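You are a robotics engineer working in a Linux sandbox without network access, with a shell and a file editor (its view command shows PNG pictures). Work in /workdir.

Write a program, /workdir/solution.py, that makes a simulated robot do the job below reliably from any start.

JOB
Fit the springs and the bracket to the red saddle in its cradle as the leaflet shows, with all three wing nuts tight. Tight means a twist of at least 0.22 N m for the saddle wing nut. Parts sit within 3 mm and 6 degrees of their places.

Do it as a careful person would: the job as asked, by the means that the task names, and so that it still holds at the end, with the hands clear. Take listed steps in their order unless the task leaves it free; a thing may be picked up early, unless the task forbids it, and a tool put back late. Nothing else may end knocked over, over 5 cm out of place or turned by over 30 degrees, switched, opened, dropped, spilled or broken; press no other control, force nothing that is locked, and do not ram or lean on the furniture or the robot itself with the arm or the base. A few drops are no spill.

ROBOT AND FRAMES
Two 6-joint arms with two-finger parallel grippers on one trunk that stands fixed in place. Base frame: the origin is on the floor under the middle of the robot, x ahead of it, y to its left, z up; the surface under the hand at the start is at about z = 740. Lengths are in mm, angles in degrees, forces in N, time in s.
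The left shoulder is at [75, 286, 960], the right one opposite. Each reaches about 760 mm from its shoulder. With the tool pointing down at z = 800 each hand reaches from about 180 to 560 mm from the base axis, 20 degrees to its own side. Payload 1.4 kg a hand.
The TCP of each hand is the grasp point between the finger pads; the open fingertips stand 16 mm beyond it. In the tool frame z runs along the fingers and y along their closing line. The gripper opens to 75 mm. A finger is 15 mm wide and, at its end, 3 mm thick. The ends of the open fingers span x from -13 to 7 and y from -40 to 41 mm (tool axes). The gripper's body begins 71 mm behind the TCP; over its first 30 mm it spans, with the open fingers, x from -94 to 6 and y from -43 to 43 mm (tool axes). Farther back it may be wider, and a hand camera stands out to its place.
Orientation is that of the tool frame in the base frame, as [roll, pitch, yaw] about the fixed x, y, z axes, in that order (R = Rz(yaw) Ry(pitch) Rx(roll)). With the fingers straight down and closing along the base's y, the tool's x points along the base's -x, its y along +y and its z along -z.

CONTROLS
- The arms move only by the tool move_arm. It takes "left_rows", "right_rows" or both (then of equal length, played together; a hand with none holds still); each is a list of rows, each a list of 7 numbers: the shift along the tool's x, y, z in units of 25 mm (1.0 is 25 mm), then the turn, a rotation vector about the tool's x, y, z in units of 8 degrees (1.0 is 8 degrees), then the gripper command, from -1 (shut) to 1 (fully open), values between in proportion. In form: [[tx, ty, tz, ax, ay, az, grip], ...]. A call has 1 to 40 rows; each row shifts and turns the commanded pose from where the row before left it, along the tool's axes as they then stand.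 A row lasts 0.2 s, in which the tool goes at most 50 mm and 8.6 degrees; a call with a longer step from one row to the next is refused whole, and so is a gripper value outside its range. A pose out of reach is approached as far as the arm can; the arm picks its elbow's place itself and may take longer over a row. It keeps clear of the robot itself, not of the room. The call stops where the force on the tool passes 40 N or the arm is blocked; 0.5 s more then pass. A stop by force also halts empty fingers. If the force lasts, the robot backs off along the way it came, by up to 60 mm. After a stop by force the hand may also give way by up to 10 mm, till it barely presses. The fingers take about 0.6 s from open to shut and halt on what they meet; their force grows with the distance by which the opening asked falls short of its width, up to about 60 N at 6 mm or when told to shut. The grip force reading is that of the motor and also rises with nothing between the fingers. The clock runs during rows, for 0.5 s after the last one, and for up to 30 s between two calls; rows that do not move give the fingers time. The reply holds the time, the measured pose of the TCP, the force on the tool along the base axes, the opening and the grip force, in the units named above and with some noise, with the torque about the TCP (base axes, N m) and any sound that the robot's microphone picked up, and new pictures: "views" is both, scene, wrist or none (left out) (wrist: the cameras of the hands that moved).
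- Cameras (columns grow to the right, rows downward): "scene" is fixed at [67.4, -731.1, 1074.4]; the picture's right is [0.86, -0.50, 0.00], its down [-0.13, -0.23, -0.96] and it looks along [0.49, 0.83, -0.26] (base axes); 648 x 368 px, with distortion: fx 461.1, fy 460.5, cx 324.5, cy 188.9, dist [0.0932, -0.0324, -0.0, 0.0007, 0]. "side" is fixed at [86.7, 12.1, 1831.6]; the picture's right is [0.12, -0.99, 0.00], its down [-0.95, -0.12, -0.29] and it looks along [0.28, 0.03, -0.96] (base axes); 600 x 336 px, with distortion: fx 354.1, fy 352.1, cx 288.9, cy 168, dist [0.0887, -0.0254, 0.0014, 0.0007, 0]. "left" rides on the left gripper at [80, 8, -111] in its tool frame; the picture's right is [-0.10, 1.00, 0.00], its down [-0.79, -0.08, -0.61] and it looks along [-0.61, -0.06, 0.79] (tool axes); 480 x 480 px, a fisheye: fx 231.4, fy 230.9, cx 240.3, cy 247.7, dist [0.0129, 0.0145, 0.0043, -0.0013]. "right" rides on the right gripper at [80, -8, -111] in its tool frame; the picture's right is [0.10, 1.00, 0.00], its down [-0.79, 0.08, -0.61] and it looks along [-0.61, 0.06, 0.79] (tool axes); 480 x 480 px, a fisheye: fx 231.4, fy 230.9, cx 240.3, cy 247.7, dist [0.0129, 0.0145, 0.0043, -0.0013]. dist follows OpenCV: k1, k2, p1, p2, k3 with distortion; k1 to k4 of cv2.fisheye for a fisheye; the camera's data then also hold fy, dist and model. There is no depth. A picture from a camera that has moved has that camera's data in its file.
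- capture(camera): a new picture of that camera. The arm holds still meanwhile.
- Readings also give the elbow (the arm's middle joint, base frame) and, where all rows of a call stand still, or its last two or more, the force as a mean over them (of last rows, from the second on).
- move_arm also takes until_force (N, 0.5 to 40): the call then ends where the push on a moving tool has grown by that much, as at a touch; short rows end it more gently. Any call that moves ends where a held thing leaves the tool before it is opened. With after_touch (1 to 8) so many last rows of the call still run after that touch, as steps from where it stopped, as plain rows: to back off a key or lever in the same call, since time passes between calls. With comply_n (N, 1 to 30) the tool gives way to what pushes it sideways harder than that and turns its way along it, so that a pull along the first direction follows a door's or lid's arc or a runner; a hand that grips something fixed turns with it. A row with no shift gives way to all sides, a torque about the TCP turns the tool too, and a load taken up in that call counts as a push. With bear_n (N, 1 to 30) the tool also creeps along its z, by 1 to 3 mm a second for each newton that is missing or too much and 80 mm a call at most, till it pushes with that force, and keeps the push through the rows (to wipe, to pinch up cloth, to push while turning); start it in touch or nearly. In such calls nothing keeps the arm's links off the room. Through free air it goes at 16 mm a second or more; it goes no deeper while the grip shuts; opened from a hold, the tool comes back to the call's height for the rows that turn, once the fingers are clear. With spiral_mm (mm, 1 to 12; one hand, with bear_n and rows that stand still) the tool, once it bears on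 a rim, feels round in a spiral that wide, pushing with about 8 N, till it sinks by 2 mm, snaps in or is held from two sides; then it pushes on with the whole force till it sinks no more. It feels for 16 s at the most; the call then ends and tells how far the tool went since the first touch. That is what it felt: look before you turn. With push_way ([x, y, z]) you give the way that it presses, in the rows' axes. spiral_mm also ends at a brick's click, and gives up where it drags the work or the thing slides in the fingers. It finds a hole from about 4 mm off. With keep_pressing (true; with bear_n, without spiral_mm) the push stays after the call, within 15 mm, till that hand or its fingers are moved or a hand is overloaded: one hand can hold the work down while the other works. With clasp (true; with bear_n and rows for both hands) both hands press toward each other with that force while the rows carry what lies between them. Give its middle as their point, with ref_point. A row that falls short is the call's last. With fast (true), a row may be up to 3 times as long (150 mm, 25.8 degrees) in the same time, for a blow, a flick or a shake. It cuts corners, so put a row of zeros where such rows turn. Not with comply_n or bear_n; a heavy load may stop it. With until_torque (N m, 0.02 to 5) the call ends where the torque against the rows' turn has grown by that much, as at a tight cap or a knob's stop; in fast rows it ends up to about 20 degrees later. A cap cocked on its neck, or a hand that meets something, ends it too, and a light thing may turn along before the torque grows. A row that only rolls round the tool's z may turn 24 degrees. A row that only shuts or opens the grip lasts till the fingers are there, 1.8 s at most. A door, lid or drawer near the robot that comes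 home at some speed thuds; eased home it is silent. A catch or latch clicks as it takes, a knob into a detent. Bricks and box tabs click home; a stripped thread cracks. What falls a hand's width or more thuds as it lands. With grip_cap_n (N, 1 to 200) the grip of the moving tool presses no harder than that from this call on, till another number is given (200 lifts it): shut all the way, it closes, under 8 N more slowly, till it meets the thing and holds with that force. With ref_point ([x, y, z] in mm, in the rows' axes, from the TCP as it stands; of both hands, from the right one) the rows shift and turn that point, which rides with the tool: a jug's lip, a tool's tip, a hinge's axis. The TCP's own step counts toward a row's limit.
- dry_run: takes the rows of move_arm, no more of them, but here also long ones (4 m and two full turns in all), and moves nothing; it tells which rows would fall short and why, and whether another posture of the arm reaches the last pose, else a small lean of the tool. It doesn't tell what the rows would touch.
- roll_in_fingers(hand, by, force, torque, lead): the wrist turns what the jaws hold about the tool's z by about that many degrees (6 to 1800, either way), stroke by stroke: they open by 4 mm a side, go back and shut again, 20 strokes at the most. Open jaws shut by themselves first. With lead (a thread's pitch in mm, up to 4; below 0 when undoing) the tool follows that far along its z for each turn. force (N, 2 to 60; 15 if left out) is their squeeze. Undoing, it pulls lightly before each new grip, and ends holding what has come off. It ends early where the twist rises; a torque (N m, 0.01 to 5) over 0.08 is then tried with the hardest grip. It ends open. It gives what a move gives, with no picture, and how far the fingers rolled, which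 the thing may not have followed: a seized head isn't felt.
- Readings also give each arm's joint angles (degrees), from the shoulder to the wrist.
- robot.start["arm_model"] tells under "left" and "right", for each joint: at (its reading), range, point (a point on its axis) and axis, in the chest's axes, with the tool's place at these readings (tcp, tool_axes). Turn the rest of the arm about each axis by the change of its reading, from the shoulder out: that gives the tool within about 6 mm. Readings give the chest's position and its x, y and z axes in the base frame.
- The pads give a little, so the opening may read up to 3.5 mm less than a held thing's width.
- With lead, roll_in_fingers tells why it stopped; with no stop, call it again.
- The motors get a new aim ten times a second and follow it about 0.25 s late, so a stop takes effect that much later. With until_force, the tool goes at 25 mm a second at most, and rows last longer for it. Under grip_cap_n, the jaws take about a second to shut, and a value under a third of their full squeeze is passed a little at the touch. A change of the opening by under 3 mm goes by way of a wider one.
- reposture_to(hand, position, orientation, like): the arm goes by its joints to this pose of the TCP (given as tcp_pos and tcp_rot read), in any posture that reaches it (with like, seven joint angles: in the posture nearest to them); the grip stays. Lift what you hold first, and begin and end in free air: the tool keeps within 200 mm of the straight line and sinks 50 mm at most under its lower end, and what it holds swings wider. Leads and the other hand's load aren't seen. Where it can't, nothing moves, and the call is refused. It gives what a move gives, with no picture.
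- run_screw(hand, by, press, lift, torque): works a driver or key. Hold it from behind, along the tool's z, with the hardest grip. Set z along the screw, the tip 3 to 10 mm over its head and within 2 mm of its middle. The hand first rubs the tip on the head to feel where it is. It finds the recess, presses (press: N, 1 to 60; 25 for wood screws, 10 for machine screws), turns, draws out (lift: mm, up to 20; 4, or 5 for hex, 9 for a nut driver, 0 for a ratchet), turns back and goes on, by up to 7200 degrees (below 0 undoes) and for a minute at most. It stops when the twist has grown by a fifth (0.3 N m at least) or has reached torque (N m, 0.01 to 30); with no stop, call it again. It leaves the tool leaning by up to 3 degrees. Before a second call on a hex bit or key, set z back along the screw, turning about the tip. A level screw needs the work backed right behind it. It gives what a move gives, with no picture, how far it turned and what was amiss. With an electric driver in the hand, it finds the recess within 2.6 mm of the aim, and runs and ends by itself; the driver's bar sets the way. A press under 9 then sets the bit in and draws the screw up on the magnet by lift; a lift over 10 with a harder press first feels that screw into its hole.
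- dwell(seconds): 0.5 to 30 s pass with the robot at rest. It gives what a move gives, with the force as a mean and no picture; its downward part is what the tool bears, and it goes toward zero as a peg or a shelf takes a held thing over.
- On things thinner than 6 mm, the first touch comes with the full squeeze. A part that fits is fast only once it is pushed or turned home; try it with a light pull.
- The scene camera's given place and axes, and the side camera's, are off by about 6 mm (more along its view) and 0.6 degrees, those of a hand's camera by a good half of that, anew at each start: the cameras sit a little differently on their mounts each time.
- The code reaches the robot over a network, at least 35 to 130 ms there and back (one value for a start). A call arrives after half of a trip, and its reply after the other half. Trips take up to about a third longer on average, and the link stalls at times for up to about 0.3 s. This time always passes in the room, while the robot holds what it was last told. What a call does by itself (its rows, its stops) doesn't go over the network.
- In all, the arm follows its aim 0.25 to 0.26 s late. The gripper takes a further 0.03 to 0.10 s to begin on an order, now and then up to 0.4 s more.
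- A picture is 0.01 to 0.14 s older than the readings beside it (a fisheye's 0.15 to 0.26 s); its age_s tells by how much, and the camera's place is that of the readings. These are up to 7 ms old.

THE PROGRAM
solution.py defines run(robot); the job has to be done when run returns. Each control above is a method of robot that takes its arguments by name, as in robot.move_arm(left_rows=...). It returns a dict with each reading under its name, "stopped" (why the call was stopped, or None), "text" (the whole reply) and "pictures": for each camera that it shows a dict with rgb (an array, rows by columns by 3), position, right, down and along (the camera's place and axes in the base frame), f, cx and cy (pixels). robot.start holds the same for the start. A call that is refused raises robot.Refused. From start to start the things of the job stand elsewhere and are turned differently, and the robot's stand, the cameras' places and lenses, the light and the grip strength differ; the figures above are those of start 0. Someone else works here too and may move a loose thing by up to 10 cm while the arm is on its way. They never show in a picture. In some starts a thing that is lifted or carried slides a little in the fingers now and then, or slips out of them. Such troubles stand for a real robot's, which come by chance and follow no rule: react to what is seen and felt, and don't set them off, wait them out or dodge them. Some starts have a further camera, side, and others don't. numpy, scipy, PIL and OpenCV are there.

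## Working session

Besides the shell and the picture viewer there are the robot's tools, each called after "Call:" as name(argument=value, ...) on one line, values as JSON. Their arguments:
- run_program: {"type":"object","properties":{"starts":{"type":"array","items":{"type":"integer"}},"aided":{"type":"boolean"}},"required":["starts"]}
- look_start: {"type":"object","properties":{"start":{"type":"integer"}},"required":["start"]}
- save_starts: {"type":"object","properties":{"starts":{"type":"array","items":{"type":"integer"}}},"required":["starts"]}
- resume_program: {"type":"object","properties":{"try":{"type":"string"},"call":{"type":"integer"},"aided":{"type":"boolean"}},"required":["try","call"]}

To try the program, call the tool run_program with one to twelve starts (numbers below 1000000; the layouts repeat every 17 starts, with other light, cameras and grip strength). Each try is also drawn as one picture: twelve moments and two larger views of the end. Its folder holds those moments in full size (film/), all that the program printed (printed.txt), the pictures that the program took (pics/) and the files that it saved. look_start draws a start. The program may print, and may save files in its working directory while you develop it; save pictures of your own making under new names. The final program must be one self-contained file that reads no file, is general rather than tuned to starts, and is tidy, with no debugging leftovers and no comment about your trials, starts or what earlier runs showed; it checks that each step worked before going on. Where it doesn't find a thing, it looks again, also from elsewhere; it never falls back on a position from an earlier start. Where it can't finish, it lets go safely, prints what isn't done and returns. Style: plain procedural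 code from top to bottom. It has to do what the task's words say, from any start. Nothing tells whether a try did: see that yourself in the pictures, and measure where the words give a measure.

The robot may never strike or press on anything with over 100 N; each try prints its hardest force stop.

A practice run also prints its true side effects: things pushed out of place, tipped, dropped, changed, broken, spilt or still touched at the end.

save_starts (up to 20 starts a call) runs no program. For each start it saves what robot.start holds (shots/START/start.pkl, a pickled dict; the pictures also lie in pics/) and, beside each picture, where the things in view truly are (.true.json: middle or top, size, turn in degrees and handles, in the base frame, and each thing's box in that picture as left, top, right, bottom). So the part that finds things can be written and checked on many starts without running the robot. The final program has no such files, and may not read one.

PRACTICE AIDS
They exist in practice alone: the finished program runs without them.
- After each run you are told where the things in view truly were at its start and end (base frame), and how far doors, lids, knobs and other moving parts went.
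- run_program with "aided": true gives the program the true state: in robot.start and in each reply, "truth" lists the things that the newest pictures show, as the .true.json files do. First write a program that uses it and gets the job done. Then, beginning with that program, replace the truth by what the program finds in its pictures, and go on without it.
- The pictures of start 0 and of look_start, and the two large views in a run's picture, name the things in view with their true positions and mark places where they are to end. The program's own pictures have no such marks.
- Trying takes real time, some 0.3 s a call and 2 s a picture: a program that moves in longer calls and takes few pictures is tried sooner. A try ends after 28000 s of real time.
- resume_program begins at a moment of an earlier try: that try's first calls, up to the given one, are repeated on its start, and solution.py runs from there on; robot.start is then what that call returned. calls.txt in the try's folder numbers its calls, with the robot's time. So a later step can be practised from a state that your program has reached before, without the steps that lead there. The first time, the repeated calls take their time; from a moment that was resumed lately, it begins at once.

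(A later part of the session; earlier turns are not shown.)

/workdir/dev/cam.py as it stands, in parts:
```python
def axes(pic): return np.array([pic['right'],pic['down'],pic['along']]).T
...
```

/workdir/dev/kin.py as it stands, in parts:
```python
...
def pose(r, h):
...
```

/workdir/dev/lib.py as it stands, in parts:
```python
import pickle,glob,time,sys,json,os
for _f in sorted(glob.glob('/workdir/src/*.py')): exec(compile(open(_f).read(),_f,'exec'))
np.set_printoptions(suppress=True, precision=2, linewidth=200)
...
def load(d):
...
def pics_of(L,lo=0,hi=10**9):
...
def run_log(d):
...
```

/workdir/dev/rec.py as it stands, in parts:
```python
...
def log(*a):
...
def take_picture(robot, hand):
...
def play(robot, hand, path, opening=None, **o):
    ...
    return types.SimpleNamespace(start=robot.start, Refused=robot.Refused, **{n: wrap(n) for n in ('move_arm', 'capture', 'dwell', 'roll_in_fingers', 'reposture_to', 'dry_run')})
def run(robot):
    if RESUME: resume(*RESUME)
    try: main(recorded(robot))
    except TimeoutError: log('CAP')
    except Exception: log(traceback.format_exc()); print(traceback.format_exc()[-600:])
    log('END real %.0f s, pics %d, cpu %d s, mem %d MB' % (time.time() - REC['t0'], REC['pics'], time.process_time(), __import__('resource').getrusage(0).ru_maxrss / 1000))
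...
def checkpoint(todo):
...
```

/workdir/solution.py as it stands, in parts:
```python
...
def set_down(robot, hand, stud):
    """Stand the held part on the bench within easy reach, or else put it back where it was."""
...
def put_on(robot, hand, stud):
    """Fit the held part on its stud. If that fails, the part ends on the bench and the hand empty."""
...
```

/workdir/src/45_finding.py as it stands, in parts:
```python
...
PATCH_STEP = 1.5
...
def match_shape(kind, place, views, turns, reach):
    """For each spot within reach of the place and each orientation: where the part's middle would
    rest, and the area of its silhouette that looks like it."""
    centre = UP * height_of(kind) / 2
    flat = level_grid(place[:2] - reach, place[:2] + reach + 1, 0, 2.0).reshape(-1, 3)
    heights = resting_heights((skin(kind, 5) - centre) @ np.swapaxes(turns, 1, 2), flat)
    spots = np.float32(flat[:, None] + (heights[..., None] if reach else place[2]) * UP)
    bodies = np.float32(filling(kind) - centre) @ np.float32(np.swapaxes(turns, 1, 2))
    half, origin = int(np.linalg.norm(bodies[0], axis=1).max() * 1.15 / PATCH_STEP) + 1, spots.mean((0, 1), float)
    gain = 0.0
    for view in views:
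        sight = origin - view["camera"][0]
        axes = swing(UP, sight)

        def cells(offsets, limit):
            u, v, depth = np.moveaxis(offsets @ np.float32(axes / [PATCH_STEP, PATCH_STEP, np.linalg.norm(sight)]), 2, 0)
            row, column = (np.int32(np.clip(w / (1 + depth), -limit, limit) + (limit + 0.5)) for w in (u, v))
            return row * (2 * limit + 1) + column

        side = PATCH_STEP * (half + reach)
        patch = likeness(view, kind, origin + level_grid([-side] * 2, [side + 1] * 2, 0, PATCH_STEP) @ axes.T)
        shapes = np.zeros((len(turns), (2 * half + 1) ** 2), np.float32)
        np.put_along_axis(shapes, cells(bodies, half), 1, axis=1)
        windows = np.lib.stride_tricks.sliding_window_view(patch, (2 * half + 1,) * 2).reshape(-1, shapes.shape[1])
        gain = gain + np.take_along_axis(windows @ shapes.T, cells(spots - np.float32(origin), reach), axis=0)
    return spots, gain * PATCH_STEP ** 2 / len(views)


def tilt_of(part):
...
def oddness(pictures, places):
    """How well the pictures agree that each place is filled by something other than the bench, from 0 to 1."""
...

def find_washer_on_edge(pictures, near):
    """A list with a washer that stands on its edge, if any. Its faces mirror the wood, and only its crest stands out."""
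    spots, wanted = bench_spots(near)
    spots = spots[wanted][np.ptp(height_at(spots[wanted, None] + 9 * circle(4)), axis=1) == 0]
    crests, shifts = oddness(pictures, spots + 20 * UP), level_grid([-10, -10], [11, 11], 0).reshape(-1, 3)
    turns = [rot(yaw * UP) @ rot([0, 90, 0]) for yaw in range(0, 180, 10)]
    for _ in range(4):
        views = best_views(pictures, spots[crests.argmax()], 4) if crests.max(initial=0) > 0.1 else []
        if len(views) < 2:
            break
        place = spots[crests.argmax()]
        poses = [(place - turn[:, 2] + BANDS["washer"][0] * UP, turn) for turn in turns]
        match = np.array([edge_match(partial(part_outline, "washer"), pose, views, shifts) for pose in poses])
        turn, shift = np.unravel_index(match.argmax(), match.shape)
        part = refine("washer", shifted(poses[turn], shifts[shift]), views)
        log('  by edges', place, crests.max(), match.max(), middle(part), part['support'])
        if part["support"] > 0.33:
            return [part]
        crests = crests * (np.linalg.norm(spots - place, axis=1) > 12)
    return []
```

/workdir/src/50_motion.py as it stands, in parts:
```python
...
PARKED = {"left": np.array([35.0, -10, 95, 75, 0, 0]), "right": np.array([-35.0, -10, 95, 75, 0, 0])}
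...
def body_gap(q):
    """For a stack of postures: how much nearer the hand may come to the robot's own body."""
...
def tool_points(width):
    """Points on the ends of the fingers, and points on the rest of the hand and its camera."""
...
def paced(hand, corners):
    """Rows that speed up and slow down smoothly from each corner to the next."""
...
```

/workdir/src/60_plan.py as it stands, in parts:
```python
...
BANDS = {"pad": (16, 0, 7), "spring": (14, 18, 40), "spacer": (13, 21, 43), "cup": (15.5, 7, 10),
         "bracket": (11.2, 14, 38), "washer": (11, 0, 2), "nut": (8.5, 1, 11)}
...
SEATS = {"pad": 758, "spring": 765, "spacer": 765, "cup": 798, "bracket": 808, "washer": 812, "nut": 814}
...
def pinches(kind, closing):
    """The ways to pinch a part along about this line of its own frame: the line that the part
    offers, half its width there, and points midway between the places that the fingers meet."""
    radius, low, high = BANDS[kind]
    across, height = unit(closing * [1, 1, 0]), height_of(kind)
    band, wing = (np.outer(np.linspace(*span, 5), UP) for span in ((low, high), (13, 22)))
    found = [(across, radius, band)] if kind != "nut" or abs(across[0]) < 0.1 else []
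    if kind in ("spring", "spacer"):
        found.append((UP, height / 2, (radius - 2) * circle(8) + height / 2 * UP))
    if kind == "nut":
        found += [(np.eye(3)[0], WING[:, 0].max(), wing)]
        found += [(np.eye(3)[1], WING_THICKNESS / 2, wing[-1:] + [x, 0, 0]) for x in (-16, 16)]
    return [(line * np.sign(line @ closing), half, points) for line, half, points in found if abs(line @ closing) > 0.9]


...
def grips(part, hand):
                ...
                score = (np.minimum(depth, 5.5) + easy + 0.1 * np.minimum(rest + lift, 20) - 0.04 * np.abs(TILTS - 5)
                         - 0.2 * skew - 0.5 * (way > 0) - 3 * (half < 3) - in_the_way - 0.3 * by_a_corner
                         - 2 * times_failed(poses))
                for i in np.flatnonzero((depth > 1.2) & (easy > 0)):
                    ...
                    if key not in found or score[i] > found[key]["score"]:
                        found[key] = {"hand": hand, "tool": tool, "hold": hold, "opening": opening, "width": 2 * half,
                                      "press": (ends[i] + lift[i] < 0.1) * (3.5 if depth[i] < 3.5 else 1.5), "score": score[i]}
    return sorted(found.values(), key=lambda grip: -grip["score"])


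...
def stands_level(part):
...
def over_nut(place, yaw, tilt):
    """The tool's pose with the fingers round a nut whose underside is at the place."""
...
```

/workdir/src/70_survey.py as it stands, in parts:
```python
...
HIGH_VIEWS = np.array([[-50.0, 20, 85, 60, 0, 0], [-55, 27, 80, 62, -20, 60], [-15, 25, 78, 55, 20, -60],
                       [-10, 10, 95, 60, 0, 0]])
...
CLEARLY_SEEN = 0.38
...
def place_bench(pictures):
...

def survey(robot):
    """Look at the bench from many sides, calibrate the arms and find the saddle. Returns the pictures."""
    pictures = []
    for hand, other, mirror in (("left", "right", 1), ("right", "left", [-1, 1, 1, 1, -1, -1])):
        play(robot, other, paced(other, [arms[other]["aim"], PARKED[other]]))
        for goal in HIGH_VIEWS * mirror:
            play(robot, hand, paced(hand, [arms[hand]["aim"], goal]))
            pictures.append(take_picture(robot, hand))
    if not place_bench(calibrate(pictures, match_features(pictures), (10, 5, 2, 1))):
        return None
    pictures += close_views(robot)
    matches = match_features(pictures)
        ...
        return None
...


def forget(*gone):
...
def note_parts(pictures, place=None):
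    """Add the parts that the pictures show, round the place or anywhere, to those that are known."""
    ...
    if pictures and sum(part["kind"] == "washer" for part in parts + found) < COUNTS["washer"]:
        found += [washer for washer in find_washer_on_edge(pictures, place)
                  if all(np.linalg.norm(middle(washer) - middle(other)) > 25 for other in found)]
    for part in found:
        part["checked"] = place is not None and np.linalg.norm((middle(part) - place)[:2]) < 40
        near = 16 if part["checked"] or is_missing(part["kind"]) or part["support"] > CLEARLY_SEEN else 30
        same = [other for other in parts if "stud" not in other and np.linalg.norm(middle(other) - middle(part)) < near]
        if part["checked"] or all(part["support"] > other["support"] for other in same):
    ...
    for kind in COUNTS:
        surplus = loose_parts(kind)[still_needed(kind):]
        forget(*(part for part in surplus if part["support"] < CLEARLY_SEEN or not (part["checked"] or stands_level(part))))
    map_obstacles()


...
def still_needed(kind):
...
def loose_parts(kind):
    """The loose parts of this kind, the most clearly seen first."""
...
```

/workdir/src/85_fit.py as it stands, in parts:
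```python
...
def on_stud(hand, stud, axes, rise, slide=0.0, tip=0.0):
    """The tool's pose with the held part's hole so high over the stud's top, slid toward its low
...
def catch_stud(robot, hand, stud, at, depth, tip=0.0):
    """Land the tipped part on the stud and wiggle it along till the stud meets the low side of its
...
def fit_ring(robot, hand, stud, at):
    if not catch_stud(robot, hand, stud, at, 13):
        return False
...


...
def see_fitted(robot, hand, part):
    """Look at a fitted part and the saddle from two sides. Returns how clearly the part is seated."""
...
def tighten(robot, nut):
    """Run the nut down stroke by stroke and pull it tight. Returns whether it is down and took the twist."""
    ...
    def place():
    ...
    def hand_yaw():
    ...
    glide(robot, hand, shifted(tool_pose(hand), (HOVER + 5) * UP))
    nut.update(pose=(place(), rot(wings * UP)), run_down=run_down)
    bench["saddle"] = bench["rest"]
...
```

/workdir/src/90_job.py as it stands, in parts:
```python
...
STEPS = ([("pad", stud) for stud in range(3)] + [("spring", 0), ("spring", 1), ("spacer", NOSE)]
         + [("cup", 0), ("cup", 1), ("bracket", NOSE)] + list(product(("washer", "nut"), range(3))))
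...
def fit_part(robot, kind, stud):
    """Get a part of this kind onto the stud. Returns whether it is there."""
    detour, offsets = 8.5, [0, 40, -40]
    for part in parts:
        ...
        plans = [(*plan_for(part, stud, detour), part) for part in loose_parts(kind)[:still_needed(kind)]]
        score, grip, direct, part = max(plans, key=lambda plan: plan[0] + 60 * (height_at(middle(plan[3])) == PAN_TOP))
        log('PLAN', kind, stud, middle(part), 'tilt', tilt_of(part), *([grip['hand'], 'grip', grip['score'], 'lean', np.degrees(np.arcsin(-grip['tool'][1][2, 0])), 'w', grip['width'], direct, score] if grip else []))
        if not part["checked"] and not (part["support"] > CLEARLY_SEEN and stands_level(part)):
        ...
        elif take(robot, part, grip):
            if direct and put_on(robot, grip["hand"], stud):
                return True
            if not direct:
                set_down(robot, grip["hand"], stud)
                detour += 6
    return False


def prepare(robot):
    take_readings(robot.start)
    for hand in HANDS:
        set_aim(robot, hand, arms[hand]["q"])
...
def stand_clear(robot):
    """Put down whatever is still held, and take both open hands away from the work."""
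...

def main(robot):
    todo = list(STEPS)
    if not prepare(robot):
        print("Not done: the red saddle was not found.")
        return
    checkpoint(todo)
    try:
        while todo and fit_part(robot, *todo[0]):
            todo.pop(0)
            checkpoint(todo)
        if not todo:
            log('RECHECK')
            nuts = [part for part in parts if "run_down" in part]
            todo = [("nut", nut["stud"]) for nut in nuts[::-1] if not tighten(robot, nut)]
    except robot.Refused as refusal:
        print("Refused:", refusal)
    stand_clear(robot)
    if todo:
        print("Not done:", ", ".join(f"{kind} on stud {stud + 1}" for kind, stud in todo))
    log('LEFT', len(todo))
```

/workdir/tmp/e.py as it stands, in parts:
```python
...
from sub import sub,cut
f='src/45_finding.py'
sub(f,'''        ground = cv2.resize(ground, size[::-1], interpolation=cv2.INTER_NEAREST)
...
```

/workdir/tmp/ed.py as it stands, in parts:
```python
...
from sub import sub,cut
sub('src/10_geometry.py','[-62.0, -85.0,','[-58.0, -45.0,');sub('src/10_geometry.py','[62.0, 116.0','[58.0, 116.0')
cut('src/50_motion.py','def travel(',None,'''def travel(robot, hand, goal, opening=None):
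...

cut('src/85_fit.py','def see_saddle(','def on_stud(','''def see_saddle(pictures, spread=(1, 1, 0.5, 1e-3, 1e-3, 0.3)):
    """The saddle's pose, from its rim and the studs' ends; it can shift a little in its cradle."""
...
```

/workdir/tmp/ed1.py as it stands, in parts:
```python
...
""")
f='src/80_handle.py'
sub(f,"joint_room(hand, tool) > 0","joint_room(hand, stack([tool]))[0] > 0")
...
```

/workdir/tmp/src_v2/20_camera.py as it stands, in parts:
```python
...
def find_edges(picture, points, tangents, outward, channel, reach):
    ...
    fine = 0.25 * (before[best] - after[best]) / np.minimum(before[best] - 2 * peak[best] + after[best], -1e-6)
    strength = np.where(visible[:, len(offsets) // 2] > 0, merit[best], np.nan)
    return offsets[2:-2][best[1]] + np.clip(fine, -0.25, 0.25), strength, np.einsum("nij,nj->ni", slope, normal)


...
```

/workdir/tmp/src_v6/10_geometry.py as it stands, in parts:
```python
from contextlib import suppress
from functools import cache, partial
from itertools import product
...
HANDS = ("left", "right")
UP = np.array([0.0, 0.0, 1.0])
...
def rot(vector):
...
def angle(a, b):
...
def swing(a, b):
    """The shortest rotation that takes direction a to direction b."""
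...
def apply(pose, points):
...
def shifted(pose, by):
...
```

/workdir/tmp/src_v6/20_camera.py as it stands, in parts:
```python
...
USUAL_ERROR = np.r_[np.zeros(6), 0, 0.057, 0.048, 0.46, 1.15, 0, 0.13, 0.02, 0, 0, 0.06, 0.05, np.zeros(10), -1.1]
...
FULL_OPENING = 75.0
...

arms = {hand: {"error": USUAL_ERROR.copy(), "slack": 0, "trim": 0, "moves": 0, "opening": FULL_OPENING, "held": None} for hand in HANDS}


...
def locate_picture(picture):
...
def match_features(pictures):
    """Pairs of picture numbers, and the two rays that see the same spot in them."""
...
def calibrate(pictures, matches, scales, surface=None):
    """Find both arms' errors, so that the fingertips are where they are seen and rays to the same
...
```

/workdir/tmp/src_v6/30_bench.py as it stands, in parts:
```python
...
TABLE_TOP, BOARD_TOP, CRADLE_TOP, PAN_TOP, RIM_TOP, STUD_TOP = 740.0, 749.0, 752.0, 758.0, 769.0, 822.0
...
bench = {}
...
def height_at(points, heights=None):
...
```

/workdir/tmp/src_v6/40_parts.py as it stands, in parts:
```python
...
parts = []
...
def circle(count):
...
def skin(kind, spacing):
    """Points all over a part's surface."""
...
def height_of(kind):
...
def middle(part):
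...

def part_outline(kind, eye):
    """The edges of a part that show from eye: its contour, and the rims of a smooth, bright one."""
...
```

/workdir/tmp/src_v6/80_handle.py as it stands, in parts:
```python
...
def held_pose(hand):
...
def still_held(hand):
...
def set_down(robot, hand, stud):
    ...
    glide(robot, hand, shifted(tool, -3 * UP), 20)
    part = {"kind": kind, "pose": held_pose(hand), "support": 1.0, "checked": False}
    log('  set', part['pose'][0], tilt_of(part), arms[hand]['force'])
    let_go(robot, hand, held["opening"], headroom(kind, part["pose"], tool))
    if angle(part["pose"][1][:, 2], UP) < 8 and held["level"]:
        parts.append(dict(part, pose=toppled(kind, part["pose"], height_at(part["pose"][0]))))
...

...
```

```bash
cd /workdir && python - <<'EOF'
import sys;sys.path.insert(0,'dev');from sub import sub,cut
sub('src/70_survey.py','''def survey(robot):
    """Look at the bench from many sides, calibrate the arms and find the saddle. Returns the pictures."""
    pictures = []
    for hand, other, mirror in (("left", "right", 1), ("right", "left", [-1, 1, 1, 1, -1, -1])):
        play(robot, other, paced(other, [arms[other]["aim"], PARKED[other]]))
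        for goal in HIGH_VIEWS * mirror:
            play(robot, hand, paced(hand, [arms[hand]["aim"], goal]))
            pictures.append(take_picture(robot, hand))
    if not place_bench(calibrate(pictures, match_features(pictures), (10, 5, 2, 1))):
        return None
''','''def high_views(robot, outward):
    pictures = []
    for hand, other, mirror in (("left", "right", 1), ("right", "left", [-1, 1, 1, 1, -1, -1])):
        play(robot, other, paced(other, [arms[other]["aim"], PARKED[other]]))
        for goal in (HIGH_VIEWS + [outward, 0, 0, 0, 0, 0]) * mirror:
            play(robot, hand, paced(hand, [arms[hand]["aim"], goal]))
            pictures.append(take_picture(robot, hand))
    return pictures


def survey(robot):
    """Look at the bench from many sides, calibrate the arms and find the saddle. Returns the pictures, or None."""
    pictures = []
    for outward in (0, 40):
        pictures += high_views(robot, outward)
        if place_bench(calibrate(pictures, match_features(pictures), (10, 5, 2, 1))):
            break
    else:
        return None
''')
sub('src/85_fit.py','nut.update(pose=(place(), rot(wings * UP)), run_down=run_down)','nut.update(pose=(place(), rot(wings * UP)), run_down=run_down, twist=twist)')
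cut('src/90_job.py','def main(robot):',None,'''def main(robot):
    todo = list(STEPS)
    try:
        if prepare(robot):
            checkpoint(todo)
            while todo and fit_part(robot, *todo[0]):
                todo.pop(0)
                checkpoint(todo)
        else:
            print("The red saddle was not found.")
        if not todo:
            # Tightening one nut can ease another, so each is tried once more.
            log('RECHECK')
            nuts = [part for part in parts if "twist" in part]
            todo = [("nut", nut["stud"]) for nut in nuts[::-1] if not tighten(robot, nut)]
            print("Twists read on the wing nuts:", ", ".join(f"{nut['twist']:.2f}" for nut in nuts), "N m")
    except robot.Refused as refusal:
        print("Refused:", refusal)
    stand_clear(robot)
    print("Not done: " + ", ".join(f"{kind} on stud {stud + 1}" for kind, stud in todo) if todo else "Done.")
    log('LEFT', len(todo))
''')
sub('src/10_geometry.py','from contextlib import suppress\n','''"""Fit the pads, springs, spacer, cups, bracket, washers and wing nuts to the red saddle.

The hands' cameras first look over the bench. These pictures calibrate both arms and show the saddle
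and the loose parts. Each part is then picked up, if need be set down nearer for a better grip, put on
its stud and checked in new pictures. The wing nuts are run down and pulled tight by the twist felt.
"""
from contextlib import suppress
''')
sub('src/10_geometry.py','''"opening": FULL_OPENING, "held": None} for hand in HANDS}''','''"opening": FULL_OPENING, "held": None}
        for hand in HANDS}''')
sub('src/80_handle.py','''    part = {"kind": kind, "pose": held_pose(hand), "support": 1.0, "checked": False}
''','''    part = {"kind": kind, "pose": held_pose(hand), "support": 1.0, "checked": False}
    stands = still_held(hand) and held["level"] and angle(part["pose"][1][:, 2], UP) < 8
''')
sub('src/80_handle.py','''    if angle(part["pose"][1][:, 2], UP) < 8 and held["level"]:''','''    if stands:''')
EOF
cat > dev/final.py <<'EOF'
import glob,re,ast,sys
t='\n\n\n'.join(open(f).read().strip('\n') for f in sorted(glob.glob('/workdir/src/*.py')))+'\n'
t=''.join(l for l in t.splitlines(True) if not re.match(r'\s*(log|dump|checkpoint)\(',l) and '#DEV' not in l).replace('def main(robot)','def run(robot)')
tree=ast.parse(t);open(sys.argv[1],'w').write(t)
import builtins,symtable
names=[n for n in ast.walk(tree) if isinstance(n,ast.Name)];loads={n.id for n in names if isinstance(n.ctx,ast.Load)}
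top=symtable.symtable(t,'s','exec');G={s.get_name() for s in top.get_symbols() if s.is_assigned() or s.is_imported()}
print('unused globals',G-loads)
def walk(tb):
    for s in tb.get_symbols():
        if s.is_global() and s.get_name() not in G and not hasattr(builtins,s.get_name()): print('undefined',tb.get_name(),s.get_name())
    for c in tb.get_children(): walk(c)
walk(top)
for f in tree.body:
    if isinstance(f,ast.FunctionDef):
        N=[n for n in ast.walk(f) if isinstance(n,ast.Name)];used={n.id for n in N if isinstance(n.ctx,ast.Load)}
        u=({n.id for n in N}|{a.arg for a in f.args.args})-used-{'_'}
        if u: print('unused in',f.name,u)
L=t.splitlines();print(len(L),'lines;',sum(len(l)>120 for l in L),'over 120; max',max(map(len,L)))
for i,l in enumerate(L):
    if len(l)>126: print(i,l)
EOF
python dev/final.py tmp/final.py; cat dev/t_fake.py | head -60
```

```text
unused globals {'run'}
unused in fit_nut {'stud'}
unused in fit_part {'score'}
2333 lines; 22 over 120; max 136
151 arms = {hand: {"error": USUAL_ERROR.copy(), "slack": 0, "trim": 0, "moves": 0, "opening": FULL_OPENING, "held": None} for hand in HANDS}
291     return offsets[2:-2][best[1]] + np.clip(fine, -0.25, 0.25), np.where(visible[:, len(offsets) // 2] > 0, merit[best], np.nan)
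343         found, support = fit_pose(outline, found, [picture], [2, 2, 1e-3, *give], reaches, (found[0], pose[1]), (axes, pose[1]))
1356     score[near] += np.where((ends > -overlap) & (rest > berth), 0.1 * np.minimum(rest, 20) + 0.1 * np.minimum(ends, 0), -np.inf)
1404                                       "press": (ends[i] + lift[i] < 0.1) * (3.5 if depth[i] < 3.5 else 1.5), "score": score[i]}
1548         best = max(best, (score.max(), (hand, (poses[0][score.argmax()], axes[score.argmax()]), way)), key=lambda plan: plan[0])
1931     pose, support = fit_pose(lambda eye: saddle_outline(eye) + studs_outline(eye), known, pictures, spread, [12, 9, 6, 4, 2, 1.5])
2211         return [over_nut(place(), yaw, tilt) for yaw in np.linspace(hand_yaw(), end, int(abs(end - hand_yaw()) / step) + 2)[1:]]
import sys;sys.path.insert(0,'/workdir/dev')
exec(open('/workdir/dev/lib.py').read())
for f in ['rec.py','fake.py']: exec(compile(open('/workdir/dev/'+f).read(),f,'exec'))
os.chdir('/workdir/tmp');[os.path.exists(f) and os.remove(f) for f in ('log.txt','log.pkl')]
D=sys.argv[1] if len(sys.argv)>1 else '007_start42'
PICS=good_pics(D);dump=lambda **k:0
survey=lambda robot:list(PICS)
_sp,_se,_ss=spot_part,seated,see_saddle
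def spot_part(kind,pose,*a): _sp(kind,pose,*a);return pose
def seated(*a): _se(*a);return 1.5
def see_saddle(*a): _ss(*a);return bench['rest']
_take=take;W={'w':0}
def take(robot,part,grip): W['w']=grip['width']-1;return _take(robot,part,grip)
_look=look_closely
def look_closely(robot,place):
    if 'looked' not in W: _look(robot,place);W['looked']=1
    if 'last' in W: p=W.pop('last');parts.append(dict(p,checked=True));map_obstacles()
def look_again(robot,part): forget(part);W['last']=part;look_closely(robot,middle(part))
_let=let_go
def let_go(robot,hand,*a):
    h=arms[hand]['held']
    if h: W['last']=dict(kind=h['kind'],pose=(np.r_[held_pose(hand)[0][:2],height_at(held_pose(hand)[0])],np.eye(3)),support=.7,rough=0)
    _let(robot,hand,*a)
leaning=lambda *a:np.zeros(6)
FRICTION=FRICTION*0.01
_rk=rake
def rake(robot,part,hand,tool,way): W['last']=dict(part,pose=shifted(part['pose'],50*way));_rk(robot,part,hand,tool,way)
_fn=fit_nut
def fit_nut(*a): _fn(*a);return True
_tg=tighten
def tighten(robot,nut): _tg(robot,nut);pull_tight(robot,'left',nut['pose'][0],3);return True
run(fake_robot())
Traceback (most recent call last):
  File "<stdin>", line 63, in <module>
  File "/workdir/dev/sub.py", line 3, in sub
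    s=open(f).read();assert s.count(a)>=1,(f,a);open(f,'w').write(s.replace(a,b) if n==0 else s.replace(a,b,n))
                            ^^^^^^^^^^^^^
AssertionError: ('/workdir/src/10_geometry.py', '"opening": FULL_OPENING, "held": None} for hand in HANDS}')
```

```bash
cd /workdir && python - <<'EOF'
import sys;sys.path.insert(0,'dev');from sub import sub,cut
sub('src/20_camera.py','''"opening": FULL_OPENING, "held": None} for hand in HANDS}''','''"opening": FULL_OPENING, "held": None}
        for hand in HANDS}''')
sub('src/80_handle.py','''    part = {"kind": kind, "pose": held_pose(hand), "support": 1.0, "checked": False}
''','''    part = {"kind": kind, "pose": held_pose(hand), "support": 1.0, "checked": False}
    stands = still_held(hand) and held["level"] and angle(part["pose"][1][:, 2], UP) < 8
''')
sub('src/80_handle.py','''    if angle(part["pose"][1][:, 2], UP) < 8 and held["level"]:''','''    if stands:''')
sub('src/90_job.py','''        score, grip, direct, part = max(''','''        _, grip, direct, part = max(''')
sub('src/90_job.py','''direct, score] if grip''','''direct, _] if grip''')
EOF
python dev/final.py tmp/final.py | head -3; awk 'length>120' tmp/final.py
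```

```text
unused globals {'run'}
unused in fit_nut {'stud'}
2335 lines; 21 over 120; max 130
                yield picture, points, pixels[:, :1], slope, normal, partial(edge_strength, picture, along, normal, channel)
    return offsets[2:-2][best[1]] + np.clip(fine, -0.25, 0.25), np.where(visible[:, len(offsets) // 2] > 0, merit[best], np.nan)
        found, support = fit_pose(outline, found, [picture], [2, 2, 1e-3, *give], reaches, (found[0], pose[1]), (axes, pose[1]))
            u, v, depth = np.moveaxis(offsets @ np.float32(axes / [PATCH_STEP, PATCH_STEP, np.linalg.norm(sight)]), 2, 0)
    """A list with a washer that stands on its edge, if any. Its faces mirror the wood, and only its crest stands out."""
        return max(margin - over.min(), 0) + 3 * max(min(body_gap(np.array([start, goal])).min() - 1, 4) - beside.min(), 0)
    score[near] += np.where((ends > -overlap) & (rest > berth), 0.1 * np.minimum(rest, 20) + 0.1 * np.minimum(ends, 0), -np.inf)
                                      "press": (ends[i] + lift[i] < 0.1) * (3.5 if depth[i] < 3.5 else 1.5), "score": score[i]}
    body, ends, rest = (((centre - points) @ ups.T).max(0) for points in (apply(hold, skin(kind, 5)), *tool_points(opening)))
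        if grip["score"] + 5.7 > best[0] and grip["width"] == 2 * BANDS[kind][0] and angle(grip["tool"][1][:, 2], -UP) < 41:
        best = max(best, (score.max(), (hand, (poses[0][score.argmax()], axes[score.argmax()]), way)), key=lambda plan: plan[0])
    return max([PAN_TOP] + [SEATS["washer"] if part["kind"] == "bracket" else SEATS[part["kind"]] + height_of(part["kind"])
                            for part in parts if "stud" in part and (part["stud"] == stud or part["kind"] == "bracket")])
        forget(*(part for part in surplus if part["support"] < CLEARLY_SEEN or not (part["checked"] or stands_level(part))))
    return sorted((part for part in parts if part["kind"] == kind and "stud" not in part), key=lambda part: -part["support"])
    pose, support = fit_pose(lambda eye: saddle_outline(eye) + studs_outline(eye), known, pictures, spread, [12, 9, 6, 4, 2, 1.5])
        if fit(robot, hand, stud, lambda *place: shifted(on_stud(hand, stud, axes, *place), aside)) or not still_held(hand):
            clarity = see_fitted(robot, hand, part) if kind != "nut" else float(tighten(robot, part) or tighten(robot, part))
        return [over_nut(place(), yaw, tilt) for yaw in np.linspace(hand_yaw(), end, int(abs(end - hand_yaw()) / step) + 2)[1:]]
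    others = [other for other in parts if "stud" not in other and 0 < np.linalg.norm(middle(other) - middle(part)) < 200]
    for other in sorted(others, key=lambda other: np.linalg.norm(middle(other) - middle(part)) - 4 * middle(other)[2])[:3]:
```

```bash
cd /workdir && python - <<'EOF'
import glob
def s(a,b):
    hit=[f for f in glob.glob('src/*.py') if a in open(f).read()];assert len(hit)==1,(a,hit)
    t=open(hit[0]).read();assert t.count(a)==1;open(hit[0],'w').write(t.replace(a,b))
s('''                yield picture, points, pixels[:, :1], slope, normal, partial(edge_strength, picture, along, normal, channel)''','''                gauge = partial(edge_strength, picture, along, normal, channel)
                yield picture, points, pixels[:, :1], slope, normal, gauge''')
s('''    return offsets[2:-2][best[1]] + np.clip(fine, -0.25, 0.25), np.where(visible[:, len(offsets) // 2] > 0, merit[best], np.nan)''','''    strength = np.where(visible[:, len(offsets) // 2] > 0, merit[best], np.nan)
    return offsets[2:-2][best[1]] + np.clip(fine, -0.25, 0.25), strength''')
s('''[2, 2, 1e-3, *give], reaches, (found[0], pose[1]), (axes, pose[1]))''','''[2, 2, 1e-3, *give], reaches,
                                  (found[0], pose[1]), (axes, pose[1]))''')
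s('''        axes = swing(UP, sight)

        def cells(offsets, limit):
            u, v, depth = np.moveaxis(offsets @ np.float32(axes / [PATCH_STEP, PATCH_STEP, np.linalg.norm(sight)]), 2, 0)''','''        axes = swing(UP, sight)
        scaled = np.float32(axes / [PATCH_STEP, PATCH_STEP, np.linalg.norm(sight)])

        def cells(offsets, limit):
            u, v, depth = np.moveaxis(offsets @ scaled, 2, 0)''')
s('''if any. Its faces mirror the wood, and only its crest stands out."""''','''if any. Its faces mirror the wood; only its crest stands out."""''')
s('''        return max(margin - over.min(), 0) + 3 * max(min(body_gap(np.array([start, goal])).min() - 1, 4) - beside.min(), 0)''','''        berth = min(body_gap(np.array([start, goal])).min() - 1, 4)
        return max(margin - over.min(), 0) + 3 * max(berth - beside.min(), 0)''')
s('''    score[near] += np.where((ends > -overlap) & (rest > berth), 0.1 * np.minimum(rest, 20) + 0.1 * np.minimum(ends, 0), -np.inf)''','''    room = 0.1 * np.minimum(rest, 20) + 0.1 * np.minimum(ends, 0)
    score[near] += np.where((ends > -overlap) & (rest > berth), room, -np.inf)''')
s('''                        found[key] = {"hand": hand, "tool": tool, "hold": hold, "opening": opening, "width": 2 * half,
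                                      "press": (ends[i] + lift[i] < 0.1) * (3.5 if depth[i] < 3.5 else 1.5), "score": score[i]}''','''                        press = (ends[i] + lift[i] < 0.1) * (3.5 if depth[i] < 3.5 else 1.5)
                        found[key] = {"hand": hand, "tool": tool, "hold": hold, "opening": opening, "width": 2 * half,
                                      "press": press, "score": score[i]}''')
s('''    body, ends, rest = (((centre - points) @ ups.T).max(0) for points in (apply(hold, skin(kind, 5)), *tool_points(opening)))''','''    body, ends, rest = (((centre - points) @ ups.T).max(0)
                        for points in (apply(hold, skin(kind, 5)), *tool_points(opening)))''')
s('''        if grip["score"] + 5.7 > best[0] and grip["width"] == 2 * BANDS[kind][0] and angle(grip["tool"][1][:, 2], -UP) < 41:''','''        handy = grip["width"] == 2 * BANDS[kind][0] and angle(grip["tool"][1][:, 2], -UP) < 41
        if handy and grip["score"] + 5.7 > best[0]:''')
s('''        best = max(best, (score.max(), (hand, (poses[0][score.argmax()], axes[score.argmax()]), way)), key=lambda plan: plan[0])''','''        if score.max() > best[0]:
            best = score.max(), (hand, (poses[0][score.argmax()], axes[score.argmax()]), way)''')
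s('''    return max([PAN_TOP] + [SEATS["washer"] if part["kind"] == "bracket" else SEATS[part["kind"]] + height_of(part["kind"])
                            for part in parts if "stud" in part and (part["stud"] == stud or part["kind"] == "bracket")])''','''    kinds = [part["kind"] for part in parts if "stud" in part and (part["stud"] == stud or part["kind"] == "bracket")]
    return max([PAN_TOP] + [SEATS["washer"] if kind == "bracket" else SEATS[kind] + height_of(kind) for kind in kinds])''')
s('''        surplus = loose_parts(kind)[still_needed(kind):]
        forget(*(part for part in surplus if part["support"] < CLEARLY_SEEN or not (part["checked"] or stands_level(part))))''','''        for surplus in loose_parts(kind)[still_needed(kind):]:
            if surplus["support"] < CLEARLY_SEEN or not (surplus["checked"] or stands_level(surplus)):
                forget(surplus)''')
s('''    return sorted((part for part in parts if part["kind"] == kind and "stud" not in part), key=lambda part: -part["support"])''','''    loose = [part for part in parts if part["kind"] == kind and "stud" not in part]
    return sorted(loose, key=lambda part: -part["support"])''')
s('''known, pictures, spread, [12, 9, 6, 4, 2, 1.5])''','''known, pictures, spread,
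                             [12, 9, 6, 4, 2, 1.5])''')
s('''        if fit(robot, hand, stud, lambda *place: shifted(on_stud(hand, stud, axes, *place), aside)) or not still_held(hand):''','''        went_on = fit(robot, hand, stud, lambda *place: shifted(on_stud(hand, stud, axes, *place), aside))
        if went_on or not still_held(hand):''')
s('''            clarity = see_fitted(robot, hand, part) if kind != "nut" else float(tighten(robot, part) or tighten(robot, part))''','''            if kind == "nut":
                clarity = float(tighten(robot, part) or tighten(robot, part))
            else:
                clarity = see_fitted(robot, hand, part)''')
s('''        return [over_nut(place(), yaw, tilt) for yaw in np.linspace(hand_yaw(), end, int(abs(end - hand_yaw()) / step) + 2)[1:]]''','''        yaws = np.linspace(hand_yaw(), end, int(abs(end - hand_yaw()) / step) + 2)
        return [over_nut(place(), yaw, tilt) for yaw in yaws[1:]]''')
s('''    others = [other for other in parts if "stud" not in other and 0 < np.linalg.norm(middle(other) - middle(part)) < 200]
    for other in sorted(others, key=lambda other: np.linalg.norm(middle(other) - middle(part)) - 4 * middle(other)[2])[:3]:''','''    others = [other for other in parts if "stud" not in other and 0 < between(other, part) < 200]
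    for other in sorted(others, key=lambda other: between(other, part) - 4 * middle(other)[2])[:3]:''')
s('''def part_outline(kind, eye):''','''def between(part, other):
    return np.linalg.norm(middle(part) - middle(other))


def part_outline(kind, eye):''')
s('np.linalg.norm(middle(washer) - middle(other)) > 25','between(washer, other) > 25')
s('np.linalg.norm(middle(other) - middle(part)) < near','between(other, part) < near')
s('''    if not catch_stud(robot, hand, stud, at, 13):''','''    """Thread a pad, a cup or a washer on the stud, and take it down toward its seat."""
    if not catch_stud(robot, hand, stud, at, 13):''')
EOF
python dev/final.py tmp/final.py; export OMP_NUM_THREADS=1 OPENBLAS_NUM_THREADS=1
cat > /tmp/t3.py <<'EOF'
import sys;sys.path.insert(0,'/workdir/dev')
exec(open('/workdir/dev/lib.py').read())
exec(open('/workdir/tmp/final.py').read())
# the final file's finder on recorded looks: inverted cup, washer on edge
for run,lo,hi,n in (('020_start291',803,812,786),('020_start291',881,890,786),('020_start282',792,803,758)):
    L=run_log(run);st=[e for e in L if e['kind']=='state' and e['n']<=n][-1]; parts[:]=[p for p in st['parts'] if 'stud' in p or p['kind']=='bracket']; bench.update(st['bench']); bench['saddle']=bench['rest']
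    P=pics_of(L,lo,hi);X={803:(400,-147,757),881:(396,-146,757),792:(324,-88,757)}[lo]
    note_parts(P,np.array(X,float));print(run,len(P),[(p['kind'],middle(p).round(),round(tilt_of(p)),round(p['support'],2)) for p in parts if 'stud' not in p],flush=True)
# survey with recorded pictures
L=load('019_start270');n=[e for e in L if e['kind']=='cal'][0]['n']
for h in HANDS: arms[h].update(error=USUAL_ERROR.copy(),aim=PARKED[h])
parts.clear();P=pics_of(L,0,n);it=iter(P[:8]);play=lambda *a:True;take_picture=lambda *a:next(it)
def close_views(robot):
    for p in P[8:]: locate_picture(p)
    return P[8:]
print(len(survey(None)),bench['saddle'][0],[e for e in L if e['kind']=='cal'][0]['saddle'][0])
EOF
(timeout 300 python dev/t_fake.py 007_start38 2>&1 | tail -8 & timeout 200 python /tmp/t3.py; wait); tail -3 tmp/log.txt
```

```text
unused globals {'run'}
unused in fit_nut {'stud'}
2358 lines; 0 over 120; max 120
020_start291 4 [('bracket', array([600., 420., 777.]), 0, 0.82), ('cup', array([ 398., -147.,  754.]), 180, 0.44), ('nut', array([ 347., -215.,  752.]), 0, 0.63), ('washer', array([ 512., -213.,  750.]), 0, 0.54), ('washer', array([328., -69., 751.]), 89, 0.4)]
020_start291 4 [('bracket', array([600., 420., 777.]), 0, 0.82), ('cup', array([ 395., -146.,  754.]), 179, 0.44), ('nut', array([ 346., -216.,  752.]), 0, 0.58), ('nut', array([ 509., -212.,  760.]), 0, 0.33), ('washer', array([328., -71., 753.]), 90, 0.38)]
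020_start282 4 [('washer', array([435., -10., 760.]), 83, 0.4)]
28 [464.48 192.03  -0.  ] [464.48 192.03  -0.  ]
Twists read on the wing nuts: 0.00, 0.00, 0.00 N m
Done.
[982 0]     twist 4.50 -4.46 [0 0 0] 0.00 62.00
[986 0] LEFT 0
[986 0] END real 95 s, pics 101, cpu 94 s, mem 339 MB
```

```bash
cd /workdir && python - <<'EOF'
import sys;sys.path.insert(0,'dev');from sub import sub,cut
sub('src/45_finding.py','def find_washer_on_edge(pictures, near):','def find_washer_on_edge(pictures, near, known):')
sub('src/45_finding.py','''    spots = spots[wanted][np.ptp(height_at(spots[wanted, None] + 9 * circle(4)), axis=1) == 0]
''','''    wanted &= np.ptp(height_at(spots[:, :, None] + 9 * circle(4)), axis=2) == 0
    wanted &= height_at(spots[:, :, None] + 35 * circle(4)).all(2)
    for part in known:
        wanted &= np.linalg.norm((spots - middle(part))[..., :2], axis=2) > 25
    spots = spots[wanted]
''')
sub('src/45_finding.py','''    crests, shifts = oddness(pictures, spots + 20 * UP), level''','''    if not len(spots):
        return []
    crests, shifts = oddness(pictures, spots + 20 * UP), level''')
sub('src/45_finding.py','crests.max(initial=0)','crests.max()')
sub('src/70_survey.py','''        found += [washer for washer in find_washer_on_edge(pictures, place)
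                  if all(between(washer, other) > 25 for other in found)]
''','''        found += find_washer_on_edge(pictures, place, parts + found)
''')
t=open('/tmp/t3.py').read().split('# survey')[0].replace("or p['kind']=='bracket'","or p['kind'] in('bracket','nut')");open('/tmp/t3.py','w').write(t)
EOF
python dev/final.py tmp/final.py; export OMP_NUM_THREADS=1 OPENBLAS_NUM_THREADS=1; timeout 100 python /tmp/t3.py; cat dev/t_look.py | head -40
```

```text
unused globals {'run'}
unused in fit_nut {'stud'}
2363 lines; 0 over 120; max 120
020_start291 4 [('bracket', array([600., 420., 777.]), 0, 0.82), ('nut', array([ 399., -375.,  751.]), 0, 0.54), ('nut', array([ 370., -330.,  751.]), 71, 0.5), ('nut', array([ 346., -216.,  751.]), 0, 0.7), ('cup', array([ 398., -147.,  754.]), 180, 0.44), ('washer', array([ 512., -213.,  750.]), 0, 0.54)]
020_start291 4 [('bracket', array([600., 420., 777.]), 0, 0.82), ('nut', array([ 399., -375.,  751.]), 0, 0.54), ('nut', array([ 370., -330.,  751.]), 71, 0.5), ('nut', array([ 346., -216.,  751.]), 0, 0.7), ('cup', array([ 395., -146.,  754.]), 179, 0.44)]
020_start282 4 [('nut', array([ 394., -223.,  751.]), 0, 0.58), ('nut', array([230.,  84., 751.]), 0, 0.46), ('nut', array([438., -10., 760.]), 0, 0.6), ('washer', array([325., -89., 759.]), 89, 0.35)]
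# replay the close looks of runs against the truth: python dev/t_look.py RUNS|0|1 [-v]
import sys,re;sys.path.insert(0,'dev')
from lib import *
exec(open('dev/aid.py').read())
V='-v' in sys.argv
import lib;lib.log=lambda *a:print(*a) if 'edges' in a[0] else 0
A=[a for a in sys.argv[1:] if a[0]!='-']
R14=[r for r in sorted(os.listdir('runs')) if r[:3] in os.environ.get('RUNS','017').split()]
tot=np.zeros(4,int)
for d in (R14[int(A[0])::2] if A[0] in '01' else A[:1]):
    L=run_log(d)
    looks=[(int(m[1]),np.array(m[2].split(),float)) for m in re.finditer(r'\[(\d+) \d+\] LOOK \[(.*?)\]',open(f'runs/{d}/log.txt').read())]
    seen=[]
    for n,place in looks:
        if len(A)>1 and str(n) not in A[1:]: continue
        if sum(np.linalg.norm(place-s)<10 for s in seen)>1: continue
        seen.append(place)
        st=[e for e in L if e['kind']=='state' and e['n']<=n][-1]
        parts[:]=[dict(p) for p in st['parts']];bench.update(st['bench']);bench['saddle']=bench['rest']
        P=pics_of(L,n+1,n+14)[:4]
        if len(P)<2: continue
        T={}
        for p in P:
            for t in p['truth']:
                if t['name'] in KIND and not any(k[0]==t['name'] and np.abs(np.array(k[1])-t['centre']).max()<4 for k in T): T[t['name'],tuple(t['centre'])]=t
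        if not T: continue
        T=list(T.values());place=np.r_[place[:2],BOARD_TOP+8]
        parts[:]=[p for p in parts if 'stud' in p or p['kind']=='bracket' or (np.linalg.norm((middle(p)-place)[:2])>10 and any(np.linalg.norm(t['centre']-middle(p))<8 for t in T))]
        old=list(parts);DBG.clear();note_parts(P,place);F=[p for p in parts if not any(p is o for o in old)]
        sh=lambda g:'%s%s d%d t%.0f g%.0f s%.2f'%(g['kind'],middle(g).round().astype(int).tolist(),np.linalg.norm((middle(g)-place)[:2]),tilt_of(g),g.get('area',0),g['support'])
        out=[];used=set()
        for g in F:
            i=min(range(len(T)),key=lambda i:np.linalg.norm(T[i]['centre']-middle(g)));t=T[i];e=np.linalg.norm(t['centre']-middle(g))
            tl=tilt_of(g);tt=min(t['tilt'],180-t['tilt']) if g['kind'] in TWO_WAY else t['tilt']
            ok=KIND[t['name']]==g['kind'] and e<7 and abs(tl-tt)<10
            if e<15: used.add(i)
            tot[0 if ok else 1 if e<15 else 2]+=1
            if V or not ok: out.append('  '+sh(g)+(' TRUE %s %s %d'%(KIND[t['name']],t['centre'],t['tilt']) if e<25 else ' FALSE'))
        for i,t in enumerate(T):
            if i not in used and np.linalg.norm((t['centre']-place)[:2])<70 and 'bracket' not in t['name'] and not any(np.linalg.norm(t['centre']-middle(p))<15 for p in parts):
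```

```bash
cd /workdir && python - <<'EOF'
import sys;sys.path.insert(0,'dev');from sub import sub,cut
sub('src/90_job.py','detour, offsets = 8.5, [0, 40, -40]','detour, offsets, misfits = 8.5, [0, 40, -40], 0')
sub('src/90_job.py','''            if direct and put_on(robot, grip["hand"], stud):
                return True
            if not direct:
                set_down(robot, grip["hand"], stud)
                detour += 6
''','''            if not direct:
                set_down(robot, grip["hand"], stud)
                detour += 6
            elif put_on(robot, grip["hand"], stud):
                return True
            misfits += direct
            if misfits > 4:
                break
''')
EOF
rm -rf tmp/src_v7; cp -r src tmp/src_v7; python dev/final.py solution.py && cp solution.py tmp/final_v7.py && tail -88 solution.py | sed -n 18,52p; grep -n "open(\|pickle\|truth\|REC\b" solution.py; df -h . | tail -1
```

```text
unused globals {'run'}
unused in fit_nut {'stud'}
2366 lines; 0 over 120; max 120
        if hinders and grip:
            return take(robot, other, grip) and set_down(robot, grip["hand"], stud)
    return rake(robot, part, *plan) if plan else look_again(robot, part)


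def fit_part(robot, kind, stud):
    """Get a part of this kind onto the stud. Returns whether it is there."""
    detour, offsets, misfits = 8.5, [0, 40, -40], 0
    for part in parts:
        part["checked"] = False
    for attempt in range(1, 30):
        if not loose_parts(kind) or attempt % 10 == 0:
            if not offsets:
                break
            search(robot, kind, offsets.pop(0))
            continue
        plans = [(*plan_for(part, stud, detour), part) for part in loose_parts(kind)[:still_needed(kind)]]
        _, grip, direct, part = max(plans, key=lambda plan: plan[0] + 60 * (height_at(middle(plan[3])) == PAN_TOP))
        if not part["checked"] and not (part["support"] > CLEARLY_SEEN and stands_level(part)):
            look_again(robot, part)
        elif grip is None:
            make_room(robot, part, stud)
        elif take(robot, part, grip):
            if not direct:
                set_down(robot, grip["hand"], stud)
                detour += 6
            elif put_on(robot, grip["hand"], stud):
                return True
            misfits += direct
            if misfits > 4:
                break
    return False


def prepare(robot):
/dev/vda        252G   16G   66G  20% /
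```

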